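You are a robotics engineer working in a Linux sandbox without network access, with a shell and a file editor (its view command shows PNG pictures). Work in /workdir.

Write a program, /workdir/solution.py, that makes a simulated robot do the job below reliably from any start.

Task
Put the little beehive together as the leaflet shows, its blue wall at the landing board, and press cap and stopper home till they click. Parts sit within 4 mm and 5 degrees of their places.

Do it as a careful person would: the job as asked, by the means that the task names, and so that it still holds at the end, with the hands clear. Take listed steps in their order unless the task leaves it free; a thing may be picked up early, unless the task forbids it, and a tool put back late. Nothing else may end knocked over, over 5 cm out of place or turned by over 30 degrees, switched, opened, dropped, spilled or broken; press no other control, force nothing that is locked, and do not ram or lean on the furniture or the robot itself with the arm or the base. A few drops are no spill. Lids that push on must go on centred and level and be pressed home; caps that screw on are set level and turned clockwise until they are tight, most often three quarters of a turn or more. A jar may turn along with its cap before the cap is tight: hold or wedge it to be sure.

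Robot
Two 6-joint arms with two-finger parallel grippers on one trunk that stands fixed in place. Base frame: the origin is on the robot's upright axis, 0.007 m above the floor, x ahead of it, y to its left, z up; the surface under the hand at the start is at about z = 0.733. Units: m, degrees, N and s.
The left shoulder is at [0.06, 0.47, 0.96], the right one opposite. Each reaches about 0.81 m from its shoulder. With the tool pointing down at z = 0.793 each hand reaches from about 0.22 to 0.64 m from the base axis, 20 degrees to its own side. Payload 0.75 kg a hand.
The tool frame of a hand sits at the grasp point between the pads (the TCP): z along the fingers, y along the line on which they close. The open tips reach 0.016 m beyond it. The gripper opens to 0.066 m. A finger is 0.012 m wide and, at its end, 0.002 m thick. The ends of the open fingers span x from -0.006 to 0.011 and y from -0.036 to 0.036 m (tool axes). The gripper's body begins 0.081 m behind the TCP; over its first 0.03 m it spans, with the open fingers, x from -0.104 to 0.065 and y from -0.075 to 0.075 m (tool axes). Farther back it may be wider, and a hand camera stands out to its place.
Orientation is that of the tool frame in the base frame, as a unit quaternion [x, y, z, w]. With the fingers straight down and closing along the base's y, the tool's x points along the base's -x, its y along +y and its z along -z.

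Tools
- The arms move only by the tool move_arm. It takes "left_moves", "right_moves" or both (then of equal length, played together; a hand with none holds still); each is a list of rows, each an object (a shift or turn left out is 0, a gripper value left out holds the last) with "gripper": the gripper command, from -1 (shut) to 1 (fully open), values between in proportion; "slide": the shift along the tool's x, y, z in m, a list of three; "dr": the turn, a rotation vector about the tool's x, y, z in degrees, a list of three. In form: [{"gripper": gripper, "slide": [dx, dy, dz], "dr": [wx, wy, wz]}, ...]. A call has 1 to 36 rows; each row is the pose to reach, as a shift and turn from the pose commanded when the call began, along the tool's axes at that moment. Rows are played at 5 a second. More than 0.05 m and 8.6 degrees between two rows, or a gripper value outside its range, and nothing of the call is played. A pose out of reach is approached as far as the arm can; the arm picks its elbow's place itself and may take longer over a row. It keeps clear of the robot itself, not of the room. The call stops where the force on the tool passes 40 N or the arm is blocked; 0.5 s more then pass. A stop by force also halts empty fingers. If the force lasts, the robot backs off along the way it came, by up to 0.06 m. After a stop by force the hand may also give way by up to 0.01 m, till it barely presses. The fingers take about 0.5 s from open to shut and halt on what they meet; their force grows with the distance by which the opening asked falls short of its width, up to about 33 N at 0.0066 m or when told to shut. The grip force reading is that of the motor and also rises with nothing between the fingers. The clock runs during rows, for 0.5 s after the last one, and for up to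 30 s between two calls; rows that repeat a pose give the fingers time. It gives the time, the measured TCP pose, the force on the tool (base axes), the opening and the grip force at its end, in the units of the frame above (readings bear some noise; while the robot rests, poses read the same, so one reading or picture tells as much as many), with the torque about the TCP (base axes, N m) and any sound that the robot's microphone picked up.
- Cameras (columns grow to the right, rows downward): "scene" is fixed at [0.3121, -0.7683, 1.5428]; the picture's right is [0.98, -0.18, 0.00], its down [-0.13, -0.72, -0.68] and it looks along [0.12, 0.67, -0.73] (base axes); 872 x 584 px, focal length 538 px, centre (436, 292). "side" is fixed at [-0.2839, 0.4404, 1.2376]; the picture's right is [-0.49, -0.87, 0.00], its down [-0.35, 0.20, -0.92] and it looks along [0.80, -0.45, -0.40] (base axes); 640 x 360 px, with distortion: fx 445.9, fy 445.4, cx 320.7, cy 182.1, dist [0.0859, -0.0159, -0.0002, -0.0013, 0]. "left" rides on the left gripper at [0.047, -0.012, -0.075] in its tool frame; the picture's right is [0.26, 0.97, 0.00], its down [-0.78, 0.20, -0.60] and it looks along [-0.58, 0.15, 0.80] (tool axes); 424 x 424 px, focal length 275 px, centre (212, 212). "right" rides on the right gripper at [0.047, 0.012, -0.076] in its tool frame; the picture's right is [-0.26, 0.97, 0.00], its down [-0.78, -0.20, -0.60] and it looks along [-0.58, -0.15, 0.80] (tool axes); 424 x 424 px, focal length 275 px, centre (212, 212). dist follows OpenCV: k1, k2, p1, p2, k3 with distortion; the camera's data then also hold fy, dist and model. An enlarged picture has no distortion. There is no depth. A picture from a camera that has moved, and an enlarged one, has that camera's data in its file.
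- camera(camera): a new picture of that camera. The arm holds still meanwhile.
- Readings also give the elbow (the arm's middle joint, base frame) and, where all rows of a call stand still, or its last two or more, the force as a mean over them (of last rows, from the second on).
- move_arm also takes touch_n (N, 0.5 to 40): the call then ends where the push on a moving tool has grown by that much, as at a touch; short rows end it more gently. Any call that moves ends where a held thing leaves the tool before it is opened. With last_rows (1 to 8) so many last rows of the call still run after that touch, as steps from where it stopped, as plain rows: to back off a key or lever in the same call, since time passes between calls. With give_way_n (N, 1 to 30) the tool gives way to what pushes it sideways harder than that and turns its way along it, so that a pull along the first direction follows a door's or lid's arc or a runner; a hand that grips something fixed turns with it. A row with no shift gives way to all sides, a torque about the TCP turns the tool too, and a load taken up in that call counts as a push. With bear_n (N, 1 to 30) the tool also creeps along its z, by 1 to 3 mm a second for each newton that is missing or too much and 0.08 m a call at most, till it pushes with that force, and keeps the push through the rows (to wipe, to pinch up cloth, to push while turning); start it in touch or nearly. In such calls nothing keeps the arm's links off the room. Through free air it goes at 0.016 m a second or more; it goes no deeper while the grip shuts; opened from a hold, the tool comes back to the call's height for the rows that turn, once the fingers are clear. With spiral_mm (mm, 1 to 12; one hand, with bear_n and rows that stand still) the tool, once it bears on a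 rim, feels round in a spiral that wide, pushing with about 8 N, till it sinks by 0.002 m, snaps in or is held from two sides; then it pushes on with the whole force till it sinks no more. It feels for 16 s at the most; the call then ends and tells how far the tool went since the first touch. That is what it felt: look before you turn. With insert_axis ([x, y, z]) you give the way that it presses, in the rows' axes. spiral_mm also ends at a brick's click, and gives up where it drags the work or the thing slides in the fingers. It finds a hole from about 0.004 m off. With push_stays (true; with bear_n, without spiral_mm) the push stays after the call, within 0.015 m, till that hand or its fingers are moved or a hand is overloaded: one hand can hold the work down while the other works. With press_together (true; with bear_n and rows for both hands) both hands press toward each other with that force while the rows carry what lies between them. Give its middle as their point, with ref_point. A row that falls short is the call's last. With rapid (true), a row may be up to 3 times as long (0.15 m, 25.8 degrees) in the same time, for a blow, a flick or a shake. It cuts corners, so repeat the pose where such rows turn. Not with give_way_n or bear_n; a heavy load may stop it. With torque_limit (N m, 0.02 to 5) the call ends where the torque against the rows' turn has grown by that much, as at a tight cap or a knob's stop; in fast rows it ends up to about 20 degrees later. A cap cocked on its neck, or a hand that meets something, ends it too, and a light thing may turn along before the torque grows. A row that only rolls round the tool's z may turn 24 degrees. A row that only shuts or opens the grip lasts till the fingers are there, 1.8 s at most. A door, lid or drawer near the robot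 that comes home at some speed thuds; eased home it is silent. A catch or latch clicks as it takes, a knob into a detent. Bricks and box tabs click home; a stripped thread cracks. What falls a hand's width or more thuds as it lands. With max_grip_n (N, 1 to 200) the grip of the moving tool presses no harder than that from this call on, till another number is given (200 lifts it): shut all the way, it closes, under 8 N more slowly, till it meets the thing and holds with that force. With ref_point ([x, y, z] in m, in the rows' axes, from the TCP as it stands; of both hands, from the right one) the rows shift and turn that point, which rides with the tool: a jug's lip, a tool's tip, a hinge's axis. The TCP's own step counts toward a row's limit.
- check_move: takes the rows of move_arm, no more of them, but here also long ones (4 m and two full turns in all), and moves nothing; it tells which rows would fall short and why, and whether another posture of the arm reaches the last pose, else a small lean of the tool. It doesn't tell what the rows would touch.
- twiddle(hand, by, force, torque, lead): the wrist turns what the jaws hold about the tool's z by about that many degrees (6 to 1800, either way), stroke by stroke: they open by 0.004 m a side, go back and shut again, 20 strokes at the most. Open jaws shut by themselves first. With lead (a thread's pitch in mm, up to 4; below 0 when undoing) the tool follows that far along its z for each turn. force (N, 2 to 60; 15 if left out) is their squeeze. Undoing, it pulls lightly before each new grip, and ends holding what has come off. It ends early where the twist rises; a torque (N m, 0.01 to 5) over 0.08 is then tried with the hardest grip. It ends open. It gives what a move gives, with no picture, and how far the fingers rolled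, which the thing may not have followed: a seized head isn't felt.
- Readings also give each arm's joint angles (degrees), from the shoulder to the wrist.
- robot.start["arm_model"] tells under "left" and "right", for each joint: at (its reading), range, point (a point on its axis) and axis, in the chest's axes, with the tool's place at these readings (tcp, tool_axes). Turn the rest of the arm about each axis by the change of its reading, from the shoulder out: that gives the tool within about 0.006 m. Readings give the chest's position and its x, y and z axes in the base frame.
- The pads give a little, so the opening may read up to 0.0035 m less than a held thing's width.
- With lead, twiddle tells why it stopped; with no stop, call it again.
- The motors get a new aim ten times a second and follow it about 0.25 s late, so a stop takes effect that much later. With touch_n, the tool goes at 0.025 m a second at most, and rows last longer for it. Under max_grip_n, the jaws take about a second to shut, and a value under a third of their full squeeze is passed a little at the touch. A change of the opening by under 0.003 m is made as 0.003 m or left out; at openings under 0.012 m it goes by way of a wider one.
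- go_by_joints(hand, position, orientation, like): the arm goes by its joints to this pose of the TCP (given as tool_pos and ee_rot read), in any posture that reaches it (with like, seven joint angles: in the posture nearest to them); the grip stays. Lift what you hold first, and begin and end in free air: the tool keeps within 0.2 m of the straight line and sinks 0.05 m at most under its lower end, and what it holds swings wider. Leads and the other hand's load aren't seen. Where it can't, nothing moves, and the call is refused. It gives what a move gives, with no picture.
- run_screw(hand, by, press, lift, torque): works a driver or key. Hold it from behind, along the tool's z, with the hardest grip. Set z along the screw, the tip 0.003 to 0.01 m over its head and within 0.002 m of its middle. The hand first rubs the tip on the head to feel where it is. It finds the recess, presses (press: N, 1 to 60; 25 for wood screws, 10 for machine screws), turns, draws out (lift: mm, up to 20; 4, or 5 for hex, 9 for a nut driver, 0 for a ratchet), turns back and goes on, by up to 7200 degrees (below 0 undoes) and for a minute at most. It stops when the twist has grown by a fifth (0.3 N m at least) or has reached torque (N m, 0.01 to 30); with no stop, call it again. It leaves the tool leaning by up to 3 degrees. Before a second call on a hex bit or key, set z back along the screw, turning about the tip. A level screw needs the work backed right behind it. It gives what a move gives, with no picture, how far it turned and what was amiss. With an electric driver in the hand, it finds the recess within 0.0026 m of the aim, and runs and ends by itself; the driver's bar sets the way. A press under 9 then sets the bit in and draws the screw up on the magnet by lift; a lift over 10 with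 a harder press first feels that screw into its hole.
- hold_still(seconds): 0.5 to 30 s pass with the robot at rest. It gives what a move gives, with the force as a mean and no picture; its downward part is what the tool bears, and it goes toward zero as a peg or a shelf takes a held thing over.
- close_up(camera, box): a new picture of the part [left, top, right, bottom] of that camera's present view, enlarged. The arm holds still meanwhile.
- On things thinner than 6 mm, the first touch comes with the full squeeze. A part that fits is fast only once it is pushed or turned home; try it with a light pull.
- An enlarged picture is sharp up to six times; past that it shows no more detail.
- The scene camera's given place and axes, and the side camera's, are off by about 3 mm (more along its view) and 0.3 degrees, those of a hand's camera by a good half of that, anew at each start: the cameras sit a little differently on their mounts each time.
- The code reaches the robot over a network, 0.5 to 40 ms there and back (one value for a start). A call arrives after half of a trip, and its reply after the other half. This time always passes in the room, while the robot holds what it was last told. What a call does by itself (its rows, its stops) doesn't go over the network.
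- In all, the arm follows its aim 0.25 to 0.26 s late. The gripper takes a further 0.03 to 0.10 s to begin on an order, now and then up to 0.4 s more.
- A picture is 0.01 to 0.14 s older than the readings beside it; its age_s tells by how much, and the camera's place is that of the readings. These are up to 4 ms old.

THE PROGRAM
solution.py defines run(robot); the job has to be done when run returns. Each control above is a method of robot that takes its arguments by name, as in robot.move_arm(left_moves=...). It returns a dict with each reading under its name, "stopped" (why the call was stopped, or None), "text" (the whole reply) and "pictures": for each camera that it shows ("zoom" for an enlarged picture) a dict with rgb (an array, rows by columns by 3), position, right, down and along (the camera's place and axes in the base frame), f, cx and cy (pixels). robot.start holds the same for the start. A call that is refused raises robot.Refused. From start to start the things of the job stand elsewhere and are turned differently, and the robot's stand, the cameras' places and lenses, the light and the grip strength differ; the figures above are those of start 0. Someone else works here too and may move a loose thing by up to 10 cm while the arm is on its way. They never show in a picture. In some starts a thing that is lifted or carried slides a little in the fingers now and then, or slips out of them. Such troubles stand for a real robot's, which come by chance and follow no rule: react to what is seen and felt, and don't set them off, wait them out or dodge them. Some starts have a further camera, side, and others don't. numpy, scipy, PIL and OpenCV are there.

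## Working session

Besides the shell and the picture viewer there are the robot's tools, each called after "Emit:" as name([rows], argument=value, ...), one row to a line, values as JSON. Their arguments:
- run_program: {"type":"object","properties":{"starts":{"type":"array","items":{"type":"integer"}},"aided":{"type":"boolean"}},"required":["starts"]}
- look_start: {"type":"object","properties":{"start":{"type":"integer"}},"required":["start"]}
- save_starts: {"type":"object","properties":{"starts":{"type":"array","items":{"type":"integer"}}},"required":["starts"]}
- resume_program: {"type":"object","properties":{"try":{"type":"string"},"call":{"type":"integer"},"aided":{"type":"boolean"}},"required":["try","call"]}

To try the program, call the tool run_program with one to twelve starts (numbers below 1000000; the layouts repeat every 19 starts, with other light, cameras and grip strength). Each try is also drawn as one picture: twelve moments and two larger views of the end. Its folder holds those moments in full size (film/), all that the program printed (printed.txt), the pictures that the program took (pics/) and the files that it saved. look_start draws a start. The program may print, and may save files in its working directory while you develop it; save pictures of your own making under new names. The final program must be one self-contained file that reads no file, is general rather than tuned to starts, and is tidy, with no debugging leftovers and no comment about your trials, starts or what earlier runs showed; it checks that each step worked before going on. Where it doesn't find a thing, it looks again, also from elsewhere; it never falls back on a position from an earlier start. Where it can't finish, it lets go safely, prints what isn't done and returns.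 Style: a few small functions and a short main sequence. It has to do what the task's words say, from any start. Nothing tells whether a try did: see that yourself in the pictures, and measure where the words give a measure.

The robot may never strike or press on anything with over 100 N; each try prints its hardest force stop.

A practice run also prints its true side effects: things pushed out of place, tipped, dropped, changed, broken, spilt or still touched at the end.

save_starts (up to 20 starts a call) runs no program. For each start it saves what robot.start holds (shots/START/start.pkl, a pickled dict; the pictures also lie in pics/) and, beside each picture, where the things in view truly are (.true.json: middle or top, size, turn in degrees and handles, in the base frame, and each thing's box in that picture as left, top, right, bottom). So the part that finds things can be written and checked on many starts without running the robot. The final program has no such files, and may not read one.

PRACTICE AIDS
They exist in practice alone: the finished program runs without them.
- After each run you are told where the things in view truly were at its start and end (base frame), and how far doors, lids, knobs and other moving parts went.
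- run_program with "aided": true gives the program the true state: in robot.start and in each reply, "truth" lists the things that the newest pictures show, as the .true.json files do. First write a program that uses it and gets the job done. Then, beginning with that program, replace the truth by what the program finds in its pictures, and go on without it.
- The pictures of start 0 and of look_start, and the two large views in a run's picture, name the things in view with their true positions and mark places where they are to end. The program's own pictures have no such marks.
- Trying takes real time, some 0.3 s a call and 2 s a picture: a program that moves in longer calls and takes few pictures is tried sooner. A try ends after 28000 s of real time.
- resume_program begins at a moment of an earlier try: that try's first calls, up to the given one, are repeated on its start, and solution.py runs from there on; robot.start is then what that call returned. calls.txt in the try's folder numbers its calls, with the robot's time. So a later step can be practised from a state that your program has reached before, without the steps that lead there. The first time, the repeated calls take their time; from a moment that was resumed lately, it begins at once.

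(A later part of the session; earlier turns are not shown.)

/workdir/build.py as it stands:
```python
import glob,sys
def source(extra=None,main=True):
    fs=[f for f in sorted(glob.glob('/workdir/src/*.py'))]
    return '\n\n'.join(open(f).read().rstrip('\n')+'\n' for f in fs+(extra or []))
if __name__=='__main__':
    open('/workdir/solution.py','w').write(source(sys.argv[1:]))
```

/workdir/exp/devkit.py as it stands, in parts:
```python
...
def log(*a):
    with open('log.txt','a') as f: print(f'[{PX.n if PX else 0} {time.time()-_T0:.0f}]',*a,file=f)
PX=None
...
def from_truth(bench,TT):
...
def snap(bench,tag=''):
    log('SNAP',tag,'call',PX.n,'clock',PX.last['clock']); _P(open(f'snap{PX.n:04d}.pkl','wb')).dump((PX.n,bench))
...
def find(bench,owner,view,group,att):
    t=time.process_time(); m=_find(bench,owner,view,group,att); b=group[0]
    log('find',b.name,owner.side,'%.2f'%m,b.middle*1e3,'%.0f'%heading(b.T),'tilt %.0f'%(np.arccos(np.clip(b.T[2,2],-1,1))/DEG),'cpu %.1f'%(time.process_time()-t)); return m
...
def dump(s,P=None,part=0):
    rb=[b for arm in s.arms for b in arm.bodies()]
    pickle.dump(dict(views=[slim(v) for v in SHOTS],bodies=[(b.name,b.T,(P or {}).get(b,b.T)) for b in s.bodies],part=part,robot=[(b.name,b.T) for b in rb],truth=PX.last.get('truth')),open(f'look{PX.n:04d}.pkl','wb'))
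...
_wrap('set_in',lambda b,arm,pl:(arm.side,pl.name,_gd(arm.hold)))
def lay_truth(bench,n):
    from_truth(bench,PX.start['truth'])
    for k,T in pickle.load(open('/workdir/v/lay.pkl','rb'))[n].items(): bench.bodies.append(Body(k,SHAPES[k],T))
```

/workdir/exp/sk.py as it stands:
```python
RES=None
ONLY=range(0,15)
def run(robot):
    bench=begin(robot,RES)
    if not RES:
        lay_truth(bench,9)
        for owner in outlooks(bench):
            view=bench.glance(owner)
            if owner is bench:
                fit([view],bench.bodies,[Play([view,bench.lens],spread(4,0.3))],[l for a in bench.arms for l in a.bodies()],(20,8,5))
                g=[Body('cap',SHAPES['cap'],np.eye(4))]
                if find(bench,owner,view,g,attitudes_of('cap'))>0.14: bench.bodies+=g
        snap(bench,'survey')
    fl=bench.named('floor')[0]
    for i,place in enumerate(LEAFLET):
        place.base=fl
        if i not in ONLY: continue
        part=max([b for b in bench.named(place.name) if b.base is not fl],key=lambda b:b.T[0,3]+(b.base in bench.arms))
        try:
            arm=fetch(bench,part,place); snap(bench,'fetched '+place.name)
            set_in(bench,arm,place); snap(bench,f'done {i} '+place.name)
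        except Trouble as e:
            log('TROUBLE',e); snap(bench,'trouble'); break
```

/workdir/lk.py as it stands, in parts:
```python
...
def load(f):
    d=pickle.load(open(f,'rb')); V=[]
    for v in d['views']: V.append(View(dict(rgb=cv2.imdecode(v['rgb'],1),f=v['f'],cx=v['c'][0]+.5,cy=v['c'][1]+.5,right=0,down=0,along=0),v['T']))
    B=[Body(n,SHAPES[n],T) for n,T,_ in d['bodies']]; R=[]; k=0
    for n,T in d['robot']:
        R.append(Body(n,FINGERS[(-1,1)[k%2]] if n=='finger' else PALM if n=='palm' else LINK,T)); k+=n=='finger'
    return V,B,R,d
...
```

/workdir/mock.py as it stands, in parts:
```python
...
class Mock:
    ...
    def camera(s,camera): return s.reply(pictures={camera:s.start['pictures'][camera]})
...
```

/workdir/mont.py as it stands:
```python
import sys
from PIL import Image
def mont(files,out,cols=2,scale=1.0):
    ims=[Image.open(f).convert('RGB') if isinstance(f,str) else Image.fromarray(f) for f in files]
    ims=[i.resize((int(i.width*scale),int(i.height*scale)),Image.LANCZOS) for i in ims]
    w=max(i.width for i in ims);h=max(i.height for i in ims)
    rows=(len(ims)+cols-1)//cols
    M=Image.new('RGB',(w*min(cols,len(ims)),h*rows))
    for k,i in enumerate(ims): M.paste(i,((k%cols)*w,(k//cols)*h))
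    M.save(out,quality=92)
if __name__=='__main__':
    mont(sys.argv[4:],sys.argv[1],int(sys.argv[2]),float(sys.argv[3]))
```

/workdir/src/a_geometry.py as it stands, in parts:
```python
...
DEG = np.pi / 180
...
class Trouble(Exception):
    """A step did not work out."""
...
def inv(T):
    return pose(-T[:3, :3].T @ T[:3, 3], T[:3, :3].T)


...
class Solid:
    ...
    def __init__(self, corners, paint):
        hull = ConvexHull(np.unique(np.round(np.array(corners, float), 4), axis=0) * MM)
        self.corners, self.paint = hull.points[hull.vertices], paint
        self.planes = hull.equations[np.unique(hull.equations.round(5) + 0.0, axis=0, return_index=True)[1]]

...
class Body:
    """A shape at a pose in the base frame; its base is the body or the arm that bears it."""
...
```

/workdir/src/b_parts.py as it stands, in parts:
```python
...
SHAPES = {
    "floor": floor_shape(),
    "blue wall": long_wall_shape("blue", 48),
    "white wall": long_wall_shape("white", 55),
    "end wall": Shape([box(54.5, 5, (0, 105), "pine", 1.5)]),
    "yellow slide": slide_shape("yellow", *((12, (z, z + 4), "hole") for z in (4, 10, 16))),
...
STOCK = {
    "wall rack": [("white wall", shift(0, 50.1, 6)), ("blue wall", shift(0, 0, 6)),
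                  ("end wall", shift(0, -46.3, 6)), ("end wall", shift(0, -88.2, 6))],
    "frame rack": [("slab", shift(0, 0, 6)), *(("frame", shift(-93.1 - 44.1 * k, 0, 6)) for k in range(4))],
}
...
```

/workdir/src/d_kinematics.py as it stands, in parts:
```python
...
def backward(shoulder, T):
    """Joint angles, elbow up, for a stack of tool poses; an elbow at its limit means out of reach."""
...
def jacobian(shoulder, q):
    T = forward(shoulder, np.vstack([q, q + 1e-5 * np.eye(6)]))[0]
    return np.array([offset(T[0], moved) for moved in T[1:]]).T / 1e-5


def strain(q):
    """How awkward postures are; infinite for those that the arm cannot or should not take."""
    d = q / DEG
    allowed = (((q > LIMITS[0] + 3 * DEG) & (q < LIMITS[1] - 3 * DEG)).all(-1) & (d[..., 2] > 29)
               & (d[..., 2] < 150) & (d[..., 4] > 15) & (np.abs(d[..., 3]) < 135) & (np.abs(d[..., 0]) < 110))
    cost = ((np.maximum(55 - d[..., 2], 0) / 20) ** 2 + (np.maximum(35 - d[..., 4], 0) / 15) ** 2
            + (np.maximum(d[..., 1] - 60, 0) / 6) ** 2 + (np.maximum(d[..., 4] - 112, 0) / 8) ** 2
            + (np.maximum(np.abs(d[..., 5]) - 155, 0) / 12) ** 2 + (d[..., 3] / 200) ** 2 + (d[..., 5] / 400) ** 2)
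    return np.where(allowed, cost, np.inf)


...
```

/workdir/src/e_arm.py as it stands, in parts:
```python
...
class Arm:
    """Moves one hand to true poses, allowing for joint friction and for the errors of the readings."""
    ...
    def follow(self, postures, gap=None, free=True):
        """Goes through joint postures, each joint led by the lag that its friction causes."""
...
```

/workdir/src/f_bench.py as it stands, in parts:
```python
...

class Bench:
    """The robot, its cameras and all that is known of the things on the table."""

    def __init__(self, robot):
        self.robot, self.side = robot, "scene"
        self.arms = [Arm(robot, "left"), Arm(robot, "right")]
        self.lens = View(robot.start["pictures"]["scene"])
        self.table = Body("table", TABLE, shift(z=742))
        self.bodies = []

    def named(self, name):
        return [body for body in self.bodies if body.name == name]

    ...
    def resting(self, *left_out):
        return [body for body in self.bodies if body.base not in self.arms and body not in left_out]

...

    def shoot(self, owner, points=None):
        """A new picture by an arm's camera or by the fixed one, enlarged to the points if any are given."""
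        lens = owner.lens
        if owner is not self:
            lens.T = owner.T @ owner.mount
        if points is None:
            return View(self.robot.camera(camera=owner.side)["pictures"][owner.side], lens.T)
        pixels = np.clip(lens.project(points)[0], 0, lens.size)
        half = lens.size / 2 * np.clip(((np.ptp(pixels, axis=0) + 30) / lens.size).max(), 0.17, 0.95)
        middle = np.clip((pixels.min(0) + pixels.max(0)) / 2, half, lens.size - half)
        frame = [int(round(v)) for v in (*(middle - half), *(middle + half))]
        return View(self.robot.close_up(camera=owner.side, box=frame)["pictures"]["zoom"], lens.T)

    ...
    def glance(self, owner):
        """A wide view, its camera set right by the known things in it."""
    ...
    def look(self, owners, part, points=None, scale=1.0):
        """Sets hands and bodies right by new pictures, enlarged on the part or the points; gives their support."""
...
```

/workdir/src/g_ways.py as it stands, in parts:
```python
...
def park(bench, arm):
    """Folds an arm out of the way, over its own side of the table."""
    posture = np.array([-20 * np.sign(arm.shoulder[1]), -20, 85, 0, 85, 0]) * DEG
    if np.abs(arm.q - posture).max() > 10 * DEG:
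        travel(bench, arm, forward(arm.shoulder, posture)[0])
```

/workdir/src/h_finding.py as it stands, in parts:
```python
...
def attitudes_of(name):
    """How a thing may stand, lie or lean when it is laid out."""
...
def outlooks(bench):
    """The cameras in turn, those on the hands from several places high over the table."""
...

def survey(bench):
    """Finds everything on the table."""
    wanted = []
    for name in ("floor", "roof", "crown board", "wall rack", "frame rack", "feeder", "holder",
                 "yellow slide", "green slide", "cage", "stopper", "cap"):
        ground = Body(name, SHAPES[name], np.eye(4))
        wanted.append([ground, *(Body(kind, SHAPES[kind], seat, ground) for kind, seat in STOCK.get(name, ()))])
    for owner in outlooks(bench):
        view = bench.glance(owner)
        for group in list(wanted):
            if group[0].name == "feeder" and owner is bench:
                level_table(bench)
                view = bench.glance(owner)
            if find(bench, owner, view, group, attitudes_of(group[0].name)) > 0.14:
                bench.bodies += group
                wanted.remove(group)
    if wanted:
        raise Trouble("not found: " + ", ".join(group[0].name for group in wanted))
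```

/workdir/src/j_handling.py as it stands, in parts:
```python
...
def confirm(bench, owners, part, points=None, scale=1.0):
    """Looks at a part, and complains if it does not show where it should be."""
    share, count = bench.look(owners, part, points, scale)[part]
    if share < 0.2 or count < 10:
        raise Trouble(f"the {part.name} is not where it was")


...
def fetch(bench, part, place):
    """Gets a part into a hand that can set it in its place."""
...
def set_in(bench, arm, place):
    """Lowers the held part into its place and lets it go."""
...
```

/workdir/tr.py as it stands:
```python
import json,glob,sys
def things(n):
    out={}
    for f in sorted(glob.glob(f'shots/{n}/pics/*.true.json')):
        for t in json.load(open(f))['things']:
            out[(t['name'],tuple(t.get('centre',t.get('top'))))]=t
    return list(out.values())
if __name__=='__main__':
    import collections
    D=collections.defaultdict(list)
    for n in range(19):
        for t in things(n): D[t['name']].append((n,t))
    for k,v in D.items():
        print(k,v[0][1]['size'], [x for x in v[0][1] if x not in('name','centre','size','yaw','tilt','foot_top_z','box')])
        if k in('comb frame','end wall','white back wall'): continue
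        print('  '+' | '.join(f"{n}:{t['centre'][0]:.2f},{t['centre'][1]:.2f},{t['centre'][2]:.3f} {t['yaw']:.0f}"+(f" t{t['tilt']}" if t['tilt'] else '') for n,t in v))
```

```bash
cd /workdir
python3 - <<'EOF'
s=open('src/h_finding.py').read()
a=s.index('def survey(bench)')
s=s[:a]+'''def search(bench, owner):
    """Looks for the lost things with one camera."""
    view = bench.glance(owner)
    for group in list(bench.lost):
        if find(bench, owner, view, group, attitudes_of(group[0].name)) > 0.14:
            bench.bodies += group
            bench.lost.remove(group)


def take_stock(bench):
    """Checks that things are where they are thought to be, and searches for those that are not."""
    for owner in outlooks(bench):
        for body in bench.resting() if owner is bench else ():
            if body in bench.bodies and astray(bench.look([bench], body, scale=2)[body]):
                bench.lose(body)
        search(bench, owner)
        if not bench.lost:
            break


def survey(bench):
    """Finds everything on the table."""
    for name in ("floor", "roof", "crown board", "wall rack", "frame rack", "feeder", "holder",
                 "yellow slide", "green slide", "cage", "stopper", "cap"):
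        ground = Body(name, SHAPES[name], np.eye(4))
        bench.lost.append([ground, *(Body(kind, SHAPES[kind], seat, ground) for kind, seat in STOCK.get(name, ()))])
    for owner in outlooks(bench):
        search(bench, owner)
'''
open('src/h_finding.py','w').write(s)
s=open('src/f_bench.py').read()
s=s.replace("        self.bodies = []\n","        self.bodies, self.lost = [], []\n")
s=s.replace('''    def shoot(self''','''    def lose(self, body):
        """Forgets where a body is, with all that it bears."""
        body.base = None
        self.lost.append(self.group(body))
        self.bodies = [other for other in self.bodies if other not in self.lost[-1]]

    def shoot(self''')
s=s.replace('''class Bench:''','''def astray(support):
    """Whether pictures that should show a body fail to."""
    share, count = support
    return count > 30 and share < 0.09


class Bench:''')
open('src/f_bench.py','w').write(s)
s=open('src/j_handling.py').read()
s=s.replace('''    share, count = bench.look(owners, part, points, scale)[part]
    if share < 0.2 or count < 10:
        raise Trouble(f"the {part.name} is not where it was")''','''    support = bench.look(owners, part, points, scale)
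    for body in (part, *bench.named("floor")):
        if astray(support[body]):
            raise Trouble(f"the {body.name} is not where it was")''').replace("and complains if it does not show","and complains if it or the hive does not show")
open('src/j_handling.py','w').write(s)
s=open('src/g_ways.py').read()
s=s.replace("[-20 * np.sign(arm.shoulder[1]), -20, 85, 0, 85, 0]","[-70 * np.sign(arm.shoulder[1]), -20, 102, 0, 85, 0]").replace("over its own side of the table","over the robot's own platform")
open('src/g_ways.py','w').write(s)
s=open('src/d_kinematics.py').read()
s=s.replace("(d[..., 2] < 150)","(d[..., 2] < 162)")
open('src/d_kinematics.py','w').write(s)
s=open('exp/sk.py').read()
a=s.index("        part=max(")
s=s[:a]+'''        for attempt in range(3):
            try:
                if attempt: take_stock(bench)
                part=max([b for b in bench.named(place.name) if b.base is not fl],key=lambda b:b.T[0,3]+(b.base in bench.arms))
                arm=fetch(bench,part,place); snap(bench,'fetched '+place.name)
                set_in(bench,arm,place); snap(bench,f'done {i} '+place.name); break
            except Trouble as e:
                log('TROUBLE',e); snap(bench,'trouble')
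                if 'floor' not in str(e): return
'''
open('exp/sk.py','w').write(s)
EOF
cat >> exp/devkit.py <<'EOF'
_follow=Arm.follow
def follow_(s,postures,gap=None,free=True):
    d=dict(side=s.side,q0=s.q.copy(),aim0=s.aim,postures=np.array(postures),bands=s.friction.bands.copy(),free=free,held=s.held and s.held.name,sh=s.shoulder)
    r=_follow(s,postures,gap,free)
    d.update(n=PX.n,q1=s.q.copy(),aim=s.aim,ja=PX.last.get(s.side+'_joint angles'),F=s.force)
    with open('follow.pkl','ab') as f: pickle.dump(d,f)
    return r
Arm.follow=follow_
EOF
sed -i 's/lay_truth(bench,9)/lay_truth(bench,START)/; s/^RES=None/RES=None; START=2/; s/ONLY=range(0,15)/ONLY=[1,2,3,4,6,7,8,9]/' exp/sk.py; python3 build.py exp/devkit.py exp/sk.py && python3 mock.py 2 >/dev/null; grep -e PINCH -e SET_IN -e TROU /tmp/mock2/log.txt | cut -c1-200
```

```text
[19 1] PINCH right blue wall at [35.  0. 95.] z [-0.7  0.2 -0.7] y [ 0.  -0.9 -0.3] 10 q [ 26.3  62.6  38.9  44.8  50.7 -94.7]
[33 1] PINCH left blue wall at [-78.   0.  20.] z [ 0.9  0.  -0.5] y [0. 1. 0.] 10 q [-41.9  44.4  81.4 -94.5 102.1  78.6]
[48 3] PINCH right blue wall at [ 0.  0. 95.] z [ 0.3  0.  -1. ] y [0. 1. 0.] 10 q [ 88.9   1.3 140.9 -99.5  87.3 -90.9]
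[62 4] SET_IN right blue wall at [ 0.  0. 95.] z [ 0.3 -0.  -1. ] y [-0.  1. -0.]
[82 5] PINCH left end wall at [-40.   0.  90.] z [ 0.9  0.  -0.5] y [0. 1. 0.] 10 q [-27.5  65.4  41.  -64.5  56.6  90.6]
[96 6] PINCH right end wall at [ 0.  0. 90.] z [ 0.  0. -1.] y [0. 1. 0.] 10 q [45.  22.7 84.  40.  67.8 91.1]
[109 6] SET_IN right end wall at [-0.  0. 90.] z [-0.  0. -1.] y [ 0.  1. -0.]
[127 7] PINCH right end wall at [ 0.  0. 90.] z [-0.5  0.1 -0.9] y [ 0.  -1.  -0.1] 10 q [ 35.6  57.5  41.7  25.2  61.7 -66. ]
[140 7] SET_IN right end wall at [-0. -0. 90.] z [-0.5 -0.  -0.9] y [-0. -1. -0.]
[158 8] PINCH right yellow slide at [ 0.  -5.5 68. ] z [-0.  -1.   0.3] y [ 1. -0. -0.] 44 q [  -0.1   19.2  140.5   70.4   27.9 -135.7]
[172 9] PINCH left yellow slide at [-15.   -1.5  27. ] z [1.  0.  0.3] y [-0. -1.  0.] 3 q [-36.3  28.3  67.1 -41.5  96.2  14.4]
[186 9] PINCH right yellow slide at [  0.  -12.5  72. ] z [ 0.  0. -1.] y [1. 0. 0.] 15 q [ 81.4  28.6  61.1 -30.4  68.1 -32.7]
[200 9] SET_IN right yellow slide at [  0.  -12.5  72. ] z [ 0.  0. -1.] y [ 1. -0.  0.]
[219 10] PINCH right feeder at [ 0.  0. 78.] z [ 0.   0.3 -1. ] y [-1.  0.  0.] 24 q [ 59.9  49.8  55.  -14.5  69.4  69.4]
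[232 11] SET_IN right feeder at [ 0.  0. 78.] z [ 0.   0.3 -1. ] y [-1.  0. -0.]
[252 12] PINCH right slab at [ 0.   0.  67.5] z [ 0.  0. -1.] y [-1.  0.  0.] 15.2 q [52.5 46.7 61.7 -0.  71.6 57.5]
[265 12] SET_IN right slab at [ 0.   0.  67.5] z [-0.  0. -1.] y [-1.  0. -0.]
[284 13] PINCH left frame at [  0. -40.  77.] z [ 0.   0.9 -0.5] y [-1.  0.  0.] 19.0 q [ -65.    24.   133.5  105.6   51.1 -154.8]
[298 14] PINCH right frame at [ 0.  0. 77.] z [ 0.  0. -1.] y [-1.  0.  0.] 19.0 q [44.9 22.7 84.  40.  67.8 91.1]
[311 14] SET_IN right frame at [ 0. -0. 77.] z [ 0.  0. -1.] y [-1.  0.  0.]
[331 15] PINCH left frame at [  0. -40.  77.] z [ 0.   0.9 -0.5] y [-1.  0.  0.] 19.0 q [ -68.8   27.5  124.9   97.9   51.7 -148. ]
[345 15] PINCH right frame at [ 0.  0. 77.] z [ 0.  0. -1.] y [-1.  0.  0.] 19.0 q [44.9 22.7 84.  40.  67.8 91.1]
[358 15] SET_IN right frame at [-0. -0. 77.] z [ 0.  0. -1.] y [-1.  0.  0.]
```

```bash
cd /workdir && python3 - <<'EOF'
import pickle
from tr import things
pickle.dump({n:[t['centre'] for t in things(n) if 'floor' in t['name']][0] for n in range(19)},open('v/floors.pkl','wb'))
s=open('exp/devkit.py').read()
s=s.replace('''def lay_truth(bench,n):
    from_truth(bench,PX.start['truth'])
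''','''def lay_truth(bench):
    from_truth(bench,PX.start['truth']); F=pickle.load(open('/workdir/v/floors.pkl','rb')); n=min(F,key=lambda k:np.linalg.norm(F[k]-bench.named('floor')[0].middle))
''')
open('exp/devkit.py','w').write(s)
s=open('exp/sk.py').read()
s=s.replace('lay_truth(bench,START)','lay_truth(bench)').replace("; START=2","").replace("if 'floor' not in str(e): return","if 'reach' in str(e): break\n                if 'floor' not in str(e): return").replace("ONLY=[1,2,3,4,6,7,8,9]","ONLY=range(15)")
open('exp/sk.py','w').write(s)
EOF
python3 build.py exp/devkit.py exp/sk.py
```

```text
(no output)
```

Emit:
run_program(starts=[9], aided=true)

```text
start 9: the program ran to its end; ended at 802 s after 803 calls; force stops 0; side effects: none; picture: runs/017_start9/film.png
truly, at the start (base frame, m): hive floor middle [0.52, -0.213, 0.805], turned -109.0 degrees; blue front wall middle [0.621, 0.023, 0.796], turned -109.0 degrees; white back wall middle [0.669, 0.007, 0.796], turned -109.0 degrees; end wall middle [0.578, 0.038, 0.796], turned -109.0 degrees; end wall middle [0.538, 0.052, 0.796], turned -109.0 degrees; yellow entrance slide middle [0.381, -0.17, 0.74], turned -24.0 degrees; green vent slide middle [0.353, -0.349, 0.74], turned 48.0 degrees; comb frame middle [0.423, 0.198, 0.786], turned -101.0 degrees; comb frame middle [0.415, 0.155, 0.786], turned -101.0 degrees; comb frame middle [0.406, 0.112, 0.786], turned -101.0 degrees; comb frame middle [0.398, 0.069, 0.786], turned -101.0 degrees; black feeder middle [0.665, 0.212, 0.78], turned 108.0 degrees; sugar slab middle [0.38, -0.023, 0.781], turned -101.0 degrees; crown board middle [0.284, -0.443, 0.749], turned -102.0 degrees; queen cage middle [0.25, -0.168, 0.772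], turned 6.0 degrees; hive roof middle [0.501, -0.495, 0.771], turned -100.0 degrees
truly, at the end (base frame, m): hive floor middle [0.52, -0.213, 0.805], turned -110.0 degrees; blue front wall middle [0.473, -0.196, 0.82], turned -110.0 degrees; white back wall middle [0.592, -0.238, 0.82], turned 71.0 degrees; end wall middle [0.566, -0.122, 0.82], turned 160.0 degrees; end wall middle [0.499, -0.313, 0.82], turned 160.0 degrees; yellow entrance slide middle [0.459, -0.191, 0.807], turned -110.0 degrees; green vent slide middle [0.606, -0.242, 0.807], turned 71.0 degrees; comb frame middle [0.556, -0.15, 0.82], turned 71.0 degrees; comb frame middle [0.52, -0.249, 0.82], turned -109.0 degrees; comb frame middle [0.545, -0.184, 0.82], turned 71.0 degrees; comb frame middle [0.534, -0.217, 0.82], turned -109.0 degrees; black feeder middle [0.511, -0.284, 0.82], turned 71.0 degrees; sugar slab middle [0.51, -0.283, 0.819], turned -109.0 degrees; crown board middle [0.534, -0.217, 0.874], turned -109.0 degrees; queen cage middle [0.539, -0.201, 0.85], turned 41.0 degrees; hive roof middle [0.501, -0.495, 0.771], turned -100.0 degrees
```

```bash
cd /workdir; ./lg '017*' | grep -v -e glance | cut -c1-150 | awk '/look/{print $1,$2,$3,$4,$5,$6;next}{print}' | head -120
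```

```text
[4 6] find cap scene 0.55 [287. -288.7 744.6] -90 tilt 0 cpu 0.2
[18 21] SNAP survey call 18 clock 34.0
[18 21] PINCH right white wall at [70. -0. 95.] z [-0.7 0.1 -0.7] y [0. 1. 0.2] 10 q [28.1 59.7 44.6 36.6 41. 112.4]
[22 26] look white wall 0.44/538
[25 28] look white wall 0.41/391
[25 28] settle right 0 calls miss 0.56 [-2.3 3.2 -1.1 -0.6 -0.1 0.2]
[27 29] settle right 1 calls miss 1.02 [-1.4 -0.1 -0.4 -0.2 0.5 -0.2]
[28 30] SEIZE right gap 10.2
[32 33] look white wall 0.46/378
[34 42] PINCH left white wall at [78. 0. 60.] z [-0.9 0. 0.5] y [0. 1. 0.] 10 q [-39.6 22.3 90.3 -57.3 68.8 -76.]
[40 51] look white wall 0.42/555
[43 53] look white wall 0.31/272
[43 53] settle left 0 calls miss 0.26 [1. -1.2 -1.2 -0.8 -0.3 -0.4]
[44 54] settle left 0 calls miss 0.56 [-0.1 -0.8 -0.2 -0. -0.1 0.]
[45 55] SEIZE left gap 9.3
[49 61] PINCH right white wall at [0. 0. 95.] z [0.3 0. -1.] y [0. -1. 0.] 10 q [95.2 52.8 61.4 -81. 100.1 -117.5]
[55 69] look white wall 0.39/614
[58 71] look white wall 0.38/504
[59 71] settle right 1 calls miss 0.45 [1. -0. 3.1 0.3 0.1 -0.]
[62 73] settle right 2 calls miss 1.55 [0.6 -0.2 -2.2 0. 0.1 -0.2]
[63 74] SEIZE right gap 9.3
[66 79] SNAP fetched white wall call 66 clock 104.0
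[66 79] SET_IN right white wall at [1.2 0. 96.2] z [0.3 -0. -1.] y [0. -1. -0.]
[72 93] look white wall 0.49/473
[76 96] look white wall 0.46/490
[82 99] settle right 6 calls miss 1.83 [-0.2 0.9 1.3 0.1 0.1 0.]
[86 101] look white wall 0.49/486
[86 101] mouth [0.2 -0.2 101.7 0.1 -0.2 0.] -3.0458640973804165
[87 104] down [0.1 0.7 1.7 0.2 -0.3 0.1]
[92 107] look white wall 0.45/626
[92 107] SEATED white wall [-0.2 0.2 -0.6] [-0.2 -0.1 0.]
[92 107] SNAP done 0 white wall call 92 clock 134.6
[92 107] PINCH right blue wall at [35. 0. 95.] z [-0.7 0.1 -0.7] y [0. -1. -0.1] 10 q [33.4 61. 40.8 33.8 43. -57.2]
[97 114] look blue wall 0.41/438
[100 115] look blue wall 0.49/403
[100 115] settle right 0 calls miss 0.61 [0.3 2.5 -2.4 0.1 -0.2 0.1]
[103 116] settle right 2 calls miss 1.27 [-1.7 0.8 -0.5 -0.2 -0.2 0.4]
[104 117] SEIZE right gap 9.6
[108 121] look blue wall 0.50/362
[108 121] SNAP fetched blue wall call 108 clock 151.5
[108 121] SET_IN right blue wall at [35.6 0.2 95.4] z [-0.7 0. -0.7] y [-0. -1. -0.]
[112 125] look blue wall 0.52/388
[116 128] look blue wall 0.53/352
[122 132] settle right 6 calls miss 2.61 [-1.1 1.6 0.2 -0. -0.3 0.1]
[126 135] look blue wall 0.49/365
[126 135] mouth [-0.1 -1.4 97.7 -0. 0.2 -0.2] -7.194103393970664
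[127 138] down [0.6 0.5 -0. 0.1 -0. -0.2]
[132 142] look blue wall 0.44/389
[132 142] SEATED blue wall [-0.1 0.3 0.6] [0. -0. -0.]
[132 142] SNAP done 1 blue wall call 132 clock 169.8
[132 142] PINCH right end wall at [0. 0. 90.] z [-0.7 0.1 -0.7] y [0. -1. -0.1] 10 q [39. 62.7 38.3 29.5 40.9 -49.9]
[136 146] look end wall 0.40/260
[139 148] look end wall 0.53/266
[140 148] settle right 1 calls miss 0.62 [-1.2 1.6 -0.4 -0. 0.1 -0.1]
[141 149] settle right 0 calls miss 0.56 [0.6 0.6 0.4 -0.2 0.2 0.2]
[142 150] SEIZE right gap 9.0
[146 153] look end wall 0.56/208
[146 153] SNAP fetched end wall call 146 clock 180.5
[146 153] SET_IN right end wall at [0.6 0.1 90.2] z [-0.7 0. -0.7] y [-0. -1. -0.]
[150 160] look end wall 0.45/379
[154 162] look end wall 0.46/356
[160 166] settle right 6 calls miss 1.17 [-0.3 -0.4 -1.4 -0. 0.1 0.1]
[164 168] look end wall 0.47/347
[164 168] mouth [-0.4 0.2 100. -0. 0. -0.3] -5.023526327774604
[165 171] down [0.9 -0.2 1.5 -0.1 -0.3 -0.2]
[170 174] look end wall 0.37/336
[170 174] SEATED end wall [0.3 -0.4 0.1] [0.4 -0. 0.]
[170 174] SNAP done 2 end wall call 170 clock 200.9
[170 175] PINCH right end wall at [0. 0. 90.] z [-0.7 0. -0.7] y [0. -1. -0.] 10 q [41.4 57.6 48.4 34.5 38.2 -50.3]
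[174 180] look end wall 0.44/227
[177 182] look end wall 0.50/241
[177 182] settle right 0 calls miss 0.19 [0.1 0.9 -1.1 0. 0.2 -0.3]
[178 182] settle right 0 calls miss 0.42 [-0.2 0.3 -0.5 0.1 0.2 -0.4]
[179 183] SEIZE right gap 9.0
[183 186] look end wall 0.59/216
[183 186] SNAP fetched end wall call 183 clock 214.2
[183 186] SET_IN right end wall at [-0.6 0.1 90.9] z [-0.7 0. -0.7] y [0. -1. -0.]
[187 194] look end wall 0.42/357
[191 196] look end wall 0.44/328
[195 198] settle right 4 calls miss 0.90 [-0.8 -0.1 1. 0.1 -0.2 0.1]
[199 201] look end wall 0.43/321
[199 201] mouth [1.8 0.5 102.7 -0.6 -0.2 0.1] -1.9353800852989451
[203 203] look end wall 0.43/331
[209 207] settle right 6 calls miss 1.77 [0.3 -0.2 0.6 0.2 -0.4 0.2]
[213 210] look end wall 0.44/321
[213 210] mouth [1.7 0.9 102.6 -0.6 0. 0.2] -2.1538058199634094
[217 212] look end wall 0.43/323
[221 214] settle right 4 calls miss 0.77 [0.3 0. -0. 0.1 0.1 0.2]
[225 217] look end wall 0.44/318
[225 217] mouth [-0.4 0.1 97.1 0.2 0.1 -0.] -7.755247199326433
[226 221] down [1.1 0.1 0.2 -0.2 -0.5 0.1]
[231 224] look end wall 0.35/308
[231 224] SEATED end wall [-0.1 -0.4 0.3] [0.2 -0.2 0.]
[231 224] SNAP done 3 end wall call 231 clock 247.0
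[231 225] PINCH right yellow slide at [0. -5.5 68.] z [0. -1. -0.3] y [-1. 0. -0.1] 44 q [41.3 31.4 105.8 0.9 41. -20.6]
[235 230] look yellow slide 0.44/404
[238 231] look yellow slide 0.43/283
[238 231] settle right 0 calls miss 0.79 [-1.2 2.2 0.4 0. -0.1 0.2]
[240 232] settle right 1 calls miss 0.92 [-1.1 0.6 -0.6 0.1 0.1 0.]
[241 233] SEIZE right gap 43.5
[245 236] look yellow slide 0.40/355
[246 239] PINCH left yellow slide at [-15. -1.5 27.] z [1. 0. 0.] y [0. 1. 0.] 3 q [-64.2 -3.6 99.8 24.2 34.1 72.7]
[251 244] look yellow slide 0.23/603
[254 246] look yellow slide 0.37/246
[254 246] settle left 0 calls miss 0.65 [2.7 -1.6 3.3 -0.5 -0.4 -0.1]
[257 248] settle left 2 calls miss 0.64 [-0.8 -0.4 -0.3 -0.1 -0.3 -0.]
[258 249] SEIZE left gap 1.8
[262 257] PINCH right yellow slide at [0. -12.5 72.] z [0. 0.3 -1.] y [-1. 0. 0.] 15 q [51.9 21.5 59.7 35.2 67.6 23.6]
[267 261] look yellow slide 0.27/491
[270 263] look yellow slide 0.15/278
[270 263] settle right 0 calls miss 0.62 [0.7 2.8 -3.5 0.5 -0.5 0.9]
[271 264] settle right 0 calls miss 0.63 [-0.5 0.8 0.3 -0.1 -0.4 0.1]
[272 265] SEIZE right gap 15.0
[275 269] SNAP fetched yellow slide call 275 clock 296.1
[275 269] SET_IN right yellow slide at [0. -11.6 71.7] z [0. 0.3 -1.] y [-1. 0. 0.]
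[279 274] look yellow slide 0.23/343
[283 276] look yellow slide 0.25/317
[288 280] settle right 5 calls miss 1.26 [-0.7 0.1 0.6 -0. 0.1 -0.]
[292 283] look yellow slide 0.27/277
[292 283] mouth [-0.6 -0.9 41. -0.2 -0.1 0.1] -6.922950332151139
```

```bash
cd /workdir
./lg '017*' | grep -e mouth -e SEATED -e TROU -e move_arm -e down| tail -n +15 | cut -c1-130; ./lg '017*' | tail -22 | cut -c1-170
```

```text
[292 283] mouth [-0.6 -0.9 41. -0.2 -0.1 0.1] -6.922950332151139
[293 285] down [-1. -0.9 24.4 0. -0.2 0.1]
[298 288] SEATED yellow slide [0.6 -0.2 0.3] [0.1 -0.4 -0.]
[360 355] mouth [-1.1 -0.2 44. -0.5 0.3 0.1] -10.75386019854647
[361 357] down [1. -0. 39.6 0. -0.6 0.1]
[366 361] SEATED green slide [-0.1 0. -0.4] [0.1 0. -0.]
[415 411] mouth [-2.5 -1. 10.7 -0.2 0.4 0.] -7.575438197082558
[416 413] down [0.2 1.1 -1.4 0.2 0.2 -0.1]
[421 416] SEATED feeder [1.1 0.7 -0.9] [0. 0.2 0.1]
[454 444] mouth [-3.1 -0.2 71.1 -0.1 0.5 -0.1] -10.528954294376987
[455 446] down [-1.3 -0.2 15. -0.3 0.4 0.2]
[460 450] SEATED slab [1. 1. 0.3] [-1.9 -0. 0.8]
[511 508] mouth [-0.6 -0.5 10.9 0.2 0.5 0.1] -7.183615783096839
[512 510] down [-0.3 1.1 -0.4 0. -0. -0.2]
[517 514] SEATED frame [1. 0.6 -0.1] [0.3 -0.2 0.2]
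[561 563] mouth [-4.7 3.1 14.5 0.9 2.6 0.2] -1.5440085557683574
[570 570] mouth [-2.5 -0.4 10.6 -0.8 0.7 -0.1] -7.494482912514474
[571 572] down [-0.5 2.1 -1.2 0.3 0. 0.3]
[576 575] SEATED frame [-2.6 -1. -1.1] [0.7 -0.7 0.]
[623 628] mouth [0.5 0.1 13. 0.3 0.2 0.1] -5.245699331430316
[624 630] down [0. 0.2 1. 0.3 0.1 0.1]
[629 633] SEATED frame [0.3 -0.5 -0.3] [0.1 -0.1 0.2]
[661 664] mouth [-0.3 1.8 10.7 0.1 0.5 0.1] -7.384363760770725
[662 666] down [2.4 0.8 -1.1 0.1 -0.3 0.3]
[667 669] SEATED frame [-0.4 0.5 -0.8] [-0.5 0.3 0.2]
[698 696] mouth [-1.9 -0.8 2.2 0.1 0.8 -0.] -6.814927057782296
[699 698] down [-1.3 -0.8 -0.8 0.2 0.5 -0.1]
[704 702] SEATED crown board [1.5 -1.3 -0.7] [0.5 0.4 0.2]
[737 734] mouth [0.5 1.1 49.8 -0.2 0.1 -0.1] -2.1924822842083884
[751 747] mouth [1.1 0.5 49.7 -0.4 -0.2 -0.1] -2.242373930561328
[763 759] mouth [-1.3 -1.1 43.1 -0.3 0.6 0.] -8.794810436221944
[764 763] down [-0.3 -0.9 -0.4 -0. 0. -0.1]
[769 769] SEATED cage [-0.7 -0.8 -1.4] [-0. -0.2 -0.]
[797 796] mouth [-0.3 -0.9 0.5 -0.1 -0.5 -0.2] -4.47490043642806
[798 799] down [-0.2 -0.7 0.5 0.2 -0.4 -0.4]
[803 803] SEATED stopper [-0. 0.1 -0.] [-0. 0. 0.]
[764 763] down [-0.3 -0.9 -0.4 -0. 0. -0.1]
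[769 769] look cage 0.44/147 moved [0.1 -1.3 -1.4 -0. -0.2 0.] right [-0.2 -0.1 0. 0. -0. -0.1] all 0.45 cpu 0.8
[769 769] SEATED cage [-0.7 -0.8 -1.4] [-0. -0.2 -0.]
[769 769] SNAP done 13 cage call 769 clock 774.7
[769 769] PINCH right stopper at [0. 0. 11.] z [-0.3 0. -1.] y [0. 1. 0.] 25 q [36.7 19. 134.7 14.1 39.3 24.8]
[773 775] look stopper 0.72/18 moved [0.3 -0.4 0. 0. 0. 1.2] right [-0.1 0.4 -0.4 0.1 0.2 0.1] all 0.56 cpu 0.2
[776 776] look stopper 0.64/19 moved [-0.5 0.1 -0. 0. 0. 0.1] right [0.1 -0.1 0.1 -0. 0. -0.] all 0.58 cpu 0.1
[776 776] settle right 0 calls miss 0.27 [-1.2 -1.2 -1.1 0.2 -0.4 0.4]
[779 778] settle right 2 calls miss 1.38 [-0.6 -1. -1.7 -0.3 0. -0.3]
[780 779] SEIZE right gap 23.4
[784 782] look stopper 0.57/31 moved [0.1 0.1 0.1 0.3 0.4 -0.1] right [0.2 0. -0.3 -0. 0.1 0.] all 0.51 cpu 0.2
[784 782] SNAP fetched stopper call 784 clock 789.2
[784 782] SET_IN right stopper at [0.3 -0. 11.8] z [-0.3 -0. -1.] y [-0. 1. -0.]
[788 788] look stopper 0.55/23 moved [-0.4 -1.4 0.9 -1.5 -0.5 0.3] right [-0.3 -0.3 -0.1 -0.1 -0.1 0.1] all 0.47 cpu 0.6
[792 791] look stopper 0.55/22 moved [-0.1 -0.1 0. -0.2 -0.1 0.] right [-0.1 0. -0. -0.1 -0.1 0.] all 0.45 cpu 0.7
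[793 792] settle right 1 calls miss 0.92 [-0.2 -0.1 -1.7 -0.2 0. -0.2]
[797 796] look stopper 0.53/22 moved [-0.3 -0.1 -0.5 -0.1 -0.1 0.] right [-0.4 -0.1 -0.6 0. -0.1 0.] all 0.43 cpu 0.7
[797 796] mouth [-0.3 -0.9 0.5 -0.1 -0.5 -0.2] -4.47490043642806
[798 799] down [-0.2 -0.7 0.5 0.2 -0.4 -0.4]
[803 803] look stopper 0.71/7 moved [-0.7 -0. -0.2 -0. 0. -0.] right [0.3 0.2 0.3 0.2 -0.1 -0.1] all 0.44 cpu 0.6
[803 803] SEATED stopper [-0. 0.1 -0.] [-0. 0. 0.]
[803 803] SNAP done 14 stopper call 803 clock 802.0
```

View /workdir/runs/017_start9/film.png

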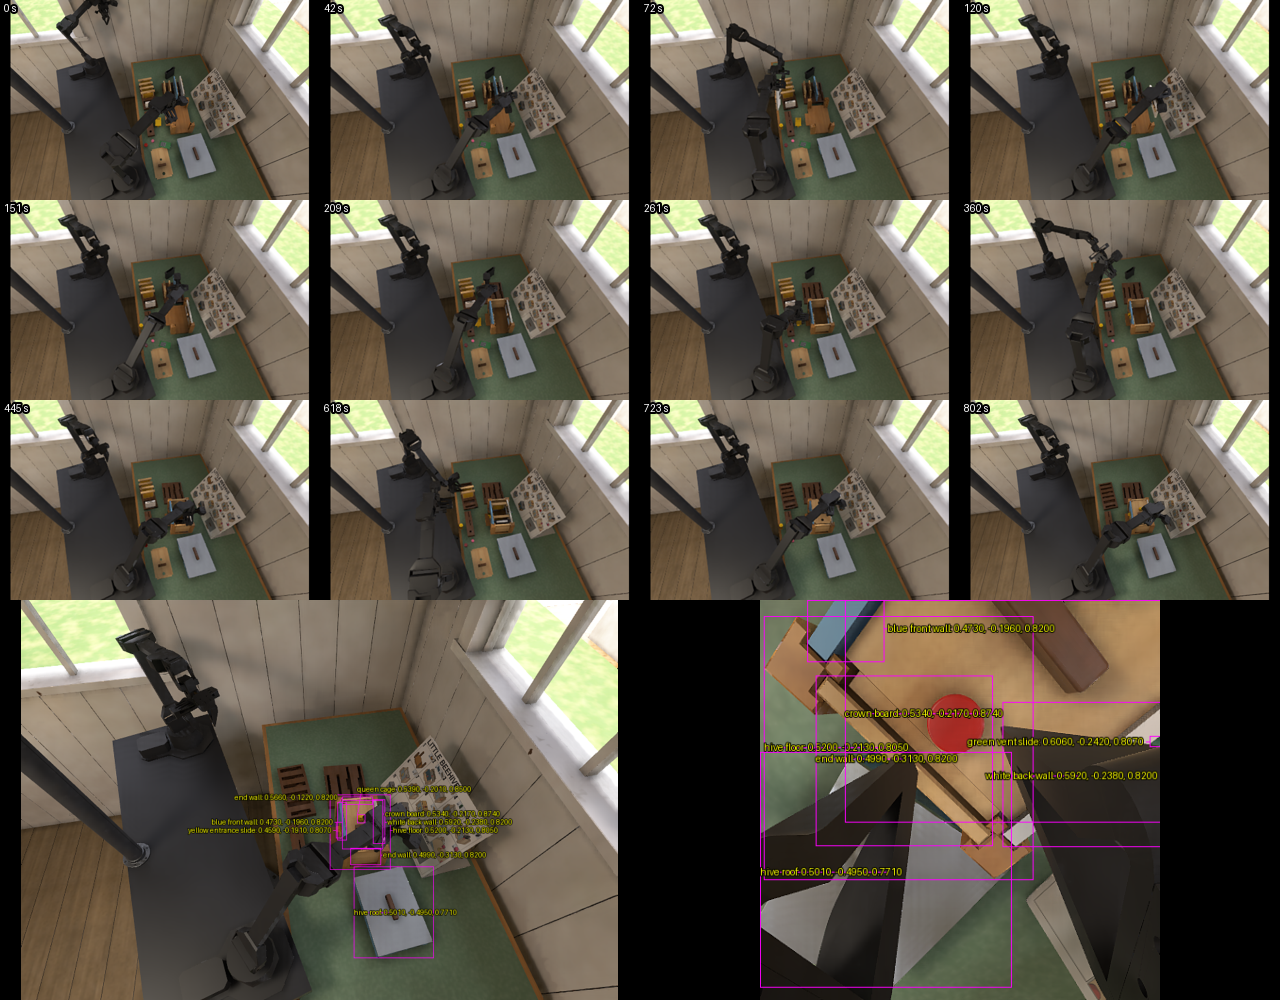

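```bash
cd /workdir && sed -i 's/np.round(np.array(corners, float), 4)/np.round(np.array(corners, float), 9)/' src/a_geometry.py && cat > fo.py <<'EOF'
from dev import *
def follows(pat):
    f=open(glob.glob('runs/'+pat)[0]+'/follow.pkl','rb'); D=[]
    while True:
        try: D.append(pickle.load(f))
        except EOFError: return D
if __name__=='__main__':
    print([len(SHAPES[k].edges) for k in ('cap','stopper','cage')])
    a,b=map(int,sys.argv[2:4])
    for d in follows(sys.argv[1]):
        if a<=d['n']<=b:
            o=backward(d['sh'],d['aim']); o0=backward(d['sh'],d['aim0'])
            print(d['n'],'want',(d['postures'][-1]-d['q0'])/DEG,'went',(d['q1']-d['q0'])/DEG,'lag',(d['q1']-o)/DEG)
    print(d['bands'].T/DEG)
EOF
python3 fo.py '017*' 113 127; python3 fo.py '017*' 184 226;  python3 fo.py '017*' 548 567
```

```text
[288, 456, 1296]
113 want [-0.33  1.92 -1.03  0.13 -0.14 -0.65] went [-0.18  1.24 -0.07  0.47 -0.74 -1.13] lag [ 0.48 -0.74  1.06 -0.17 -0.2   0.02]
117 want [ 0.    0.73 -0.6  -0.1   0.    0.09] went [-0.03  0.88 -0.49  0.15  0.02 -0.33] lag [ 0.28 -0.56  1.04  0.25 -0.16 -0.25]
118 want [ 0.   -0.19  0.   -0.08 -0.06  0.23] went [-0.02 -0.21  0.1  -0.32  0.04  0.4 ] lag [ 0.28  1.02  0.41 -0.04 -0.07  0.07]
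119 want [ 0.    0.08 -0.21  0.18  0.   -0.07] went [-0.14  0.38 -0.5   0.25  0.04 -0.78] lag [ 0.17 -0.32  0.71 -0.25 -0.07 -0.48]
120 want [ 0.   -0.11  0.   -0.07  0.4   0.76] went [-0.17 -0.06  0.03  0.04  0.46  0.6 ] lag [ 0.14  1.15  0.21  0.15 -0.05 -0.28]
121 want [ 0.29 -0.12  0.   -0.34 -0.23  0.41] went [-0.   -0.31 -0.09 -0.65  0.03  0.62] lag [-0.08  1.01  0.08 -0.21  0.19  0.03]
122 want [ 0.34  0.2   0.    0.14 -0.25  0.  ] went [-0.    0.32 -0.06  0.31  0.01 -0.17] lag [-0.29 -0.33  0.11 -0.17  0.36 -0.24]
123 want [ 0.3   0.68  1.22  1.49 -1.49 -2.16] went [ 0.1   0.69  1.16  1.33 -1.18 -1.77] lag [-0.34 -0.36 -0.55 -0.42  0.59  0.37]
127 want [  0.18  11.4    6.66  18.6   -8.9  -24.47] went [  0.24  11.15   6.63  18.49  -8.96 -24.06] lag [-0.08 -0.62 -0.52 -0.37  0.22  0.39]
[[ 0.1   0.76 -1.02  0.25  0.76  0.06]
 [ 0.1   0.82  0.29  0.18  0.01  0.14]]
[288, 456, 1296]
184 want [ -6.25 -50.88  61.97 -83.72   8.54 132.11] went [ -6.12 -51.39  62.42 -83.62   8.6  132.3 ] lag [-0.09 -0.46 -0.16 -0.14  0.43  0.24]
188 want [-0.28  1.11  0.21 -0.91 -1.06  0.86] went [-0.29  1.21  0.28 -0.63 -1.25  0.84] lag [ 0.27 -0.44 -0.1   0.14  0.26  0.19]
192 want [ 0.    0.12  0.   -0.47  0.09  0.29] went [-0.1   0.14  0.05  0.05 -0.21 -0.11] lag [-0.02 -0.43  0.27  0.53 -0.24 -0.2 ]
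193 want [ 0.   -0.08  0.   -0.4   0.13  0.29] went [ 0.06 -0.54 -0.07 -0.16  0.2   0.14] lag [ 0.13  1.02  0.15  0.47 -0.12 -0.1 ]
194 want [ 0.    0.49  0.   -0.25  0.07  0.14] went [ 0.04  0.42 -0.04 -0.52  0.1   0.49] lag [ 0.11 -0.51  0.18  0.06 -0.1   0.34]
195 want [ 0.    0.11  0.    0.24  0.   -0.33] went [ 0.04  0.32  0.   -0.03  0.04  0.04] lag [ 0.11 -0.27  0.22 -0.37  0.09  0.78]
196 want [ 0.04  0.59  1.21 -1.48 -1.26  2.11] went [ 0.19  0.44  0.59 -1.44 -0.83  1.58] lag [ 0.02 -0.52 -0.75  0.23  0.64 -0.39]
200 want [-0.24 -1.09 -0.28  1.5   0.43 -1.58] went [-0.43 -1.25 -0.64  2.42  0.65 -2.96] lag [ 0.09  0.91  0.21  0.61  0.1  -0.71]
204 want [ 0.    0.45  0.   -0.1   0.    0.81] went [ 0.01  0.58 -0.01  0.    0.09  0.53] lag [-0.   -0.29  0.    0.5   0.25 -0.44]
205 want [ 0.   -0.08  0.   -0.16 -0.15  0.24] went [-0.02  0.04  0.06 -0.23 -0.23 -0.1 ] lag [-0.04  1.1   0.07  0.38  0.24 -0.6 ]
206 want [ 0.   -0.16  0.    0.08  0.    0.36] went [ 0.03 -0.26 -0.09 -0.17  0.09  0.63] lag [ 0.01  1.02 -0.08  0.1   0.22 -0.08]
207 want [ 0.    0.14  0.    0.32  0.   -0.38] went [-0.02 -0.02  0.07  0.03 -0.15  0.3 ] lag [-0.03 -0.47  0.08 -0.07 -0.03  0.47]
208 want [ 0.    0.12  0.    0.27  0.08 -0.63] went [ 0.04  0.26 -0.01  0.42  0.03 -0.57] lag [ 0.03 -0.33  0.    0.22 -0.07  0.17]
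209 want [ 0.   -0.11  0.   -0.25  0.12  0.  ] went [ 0.06 -0.01 -0.08 -0.01  0.4  -0.15] lag [ 0.04  1.13 -0.07  0.58  0.22 -0.18]
210 want [-0.08  0.66  1.3  -1.8  -1.66  2.41] went [ 0.14  0.6   0.7  -1.95 -1.32  2.06] lag [ 0.39 -0.39 -0.83  0.31  0.69 -0.55]
214 want [-0.23 -1.19 -0.06  1.19  0.32 -1.19] went [-0.27 -1.38 -0.12  1.6  -0.01 -2.04] lag [ 0.14  0.97  0.18  0.62 -0.23 -0.71]
218 want [ 0.    0.29  0.33 -0.66  0.    1.25] went [-0.05  0.27 -0.1  -0.17  0.15  0.82] lag [-0.08 -0.43 -0.69  1.09  0.22 -0.77]
219 want [ 0.    0.    0.45 -0.43 -0.25  0.38] went [ 0.09  0.06  0.46 -0.9   0.06  0.63] lag [ 0.05  0.36 -0.62  0.36  0.51 -0.25]
220 want [ 0.    0.    0.    0.28 -0.24  0.  ] went [-0.05 -0.02  0.01  0.17 -0.53 -0.2 ] lag [-0.08  0.27 -0.25  0.29  0.13 -0.51]
221 want [0.   0.   0.   0.25 0.23 0.  ] went [ 0.08  0.02 -0.04  0.13  0.48  0.26] lag [ 0.05  0.31 -0.3   0.23  0.19 -0.06]
222 want [-0.13  0.82  1.   -1.22 -1.42  1.68] went [-0.06  1.    0.9  -1.24 -1.15  1.73] lag [ 0.23 -0.24 -0.71  0.57  0.57 -0.37]
226 want [  0.12  11.66   6.29 -18.56  -8.24  24.32] went [  0.31  11.47   6.4  -19.27  -7.94  24.87] lag [-0.04 -0.61 -0.5  -0.11  0.6   0.12]
[[ 0.1   0.76 -1.02  0.25  0.76  0.06]
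 [ 0.1   0.82  0.29  0.18  0.01  0.14]]
[288, 456, 1296]
548 want [-20.13  11.11 -27.86 -40.41  23.21 -45.36] went [-20.37  12.18 -28.2  -39.84  23.51 -45.72] lag [ 0.1   1.82 -0.93  0.23  0.65 -0.15]
552 want [  0.44   1.92  11.24  -0.97 -13.74   0.66] went [  0.19   1.65  11.39  -0.88 -13.77   0.68] lag [-0.22 -0.14 -0.8   0.25  0.61 -0.07]
556 want [ 0.21  0.37  0.    0.   -0.13 -0.14] went [ 0.25  0.36  0.06  0.06 -0.32 -0.08] lag [-0.08 -0.14 -0.36  0.04  0.43  0.26]
557 want [ 0.    0.    0.   -0.13  0.11  0.  ] went [ 0.04 -0.08  0.11 -0.09  0.03 -0.29] lag [ 0.02  0.7  -0.31  0.27  0.03 -0.21]
558 want [-0.1   0.59  0.97  0.09 -1.64  0.18] went [-0.02  0.29  1.    0.52 -1.54 -0.07] lag [ 0.16 -0.44 -0.78  0.19  0.6  -0.31]
562 want [ 0.55 -2.    1.68 -2.04 -1.59  1.4 ] went [ 0.43 -2.1   1.68 -1.65 -1.68  1.24] lag [-0.24  1.61 -0.81  0.63  0.41 -0.22]
566 want [ 0.56 -0.43  1.37 -1.6  -1.46  1.03] went [ 0.6  -0.27  1.05 -1.67 -1.11  1.  ] lag [-0.11  1.77 -1.13  0.35  0.8  -0.17]
567 want [-0.02  0.45  1.22  0.06 -1.97  0.07] went [ 0.05  0.49  1.35  0.27 -1.95  0.18] lag [ 0.13 -0.05 -0.87  0.1   0.65 -0.04]
[[ 0.1   0.76 -1.02  0.25  0.76  0.06]
 [ 0.1   0.82  0.29  0.18  0.01  0.14]]
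```

```bash
cd /workdir && python3 - <<'EOF'
from fo import *
D=[d for d in follows('017*') if d['side']=='right']
A=[];b=[]
for p,d in zip(D,D[1:]):
    if np.abs(d['q1']-p['q1']).max()>8*DEG or d['held']!=p['held']: continue
    M=lambda d:(np.linalg.inv(jacobian(d['sh'],d['q1'])).T*(d['q1']-backward(d['sh'],d['aim'])))[:3]
    A.append(M(d)-M(p)); b.append(d['F']-p['F'])
A=np.vstack(A);b=np.concatenate(b); k=np.linalg.lstsq(A,b,rcond=None)[0]; print(k,b.std(),(b-A@k).std(),len(b))
# joint readings vs pose-derived
E=np.array([np.delete(d['ja'],2)-d['q1']/DEG for d in D]); print(E[:3]); print([np.round(np.delete(d['ja'],2),2) for d in D[:2]],[d['q1']/DEG for d in D[:2]])
EOF
grep -n "pickle" exp/fric.py exp/sing.py | head; ls runs/*/*.pkl | grep -v -e look -e snap | head -20
```

```text
[  56.63   78.25   67.16  -72.35 -146.36  -12.57] 6.115659138669608 4.455661075675229 591
[[ 0.05  0.12 -0.17 -0.1   0.19  0.03]
 [ 0.04  0.12 -0.05 -0.01 -0.02 -0.01]
 [ 0.05  0.17 -0.2  -0.05  0.12  0.1 ]]
[array([ 70.8, -20.3, 102.3,  -0.7,  84.7,   0.7]), array([29.4, -4.2, 89.5,  0.8, 95.6, -0.6])] [array([ 70.75, -20.42, 102.47,  -0.6 ,  84.51,   0.67]), array([29.36, -4.32, 89.55,  0.81, 95.62, -0.59])]
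exp/fric.py:1:import pickle
exp/fric.py:41:    pickle.dump((TT,log,pics),open('log.pkl','wb'))
runs/003_start1/z.pkl
runs/003_start11/z.pkl
runs/003_start8/z.pkl
runs/005_start3/log.pkl
runs/005_start4/log.pkl
runs/007_start4/log.pkl
runs/017_start9/follow.pkl
```

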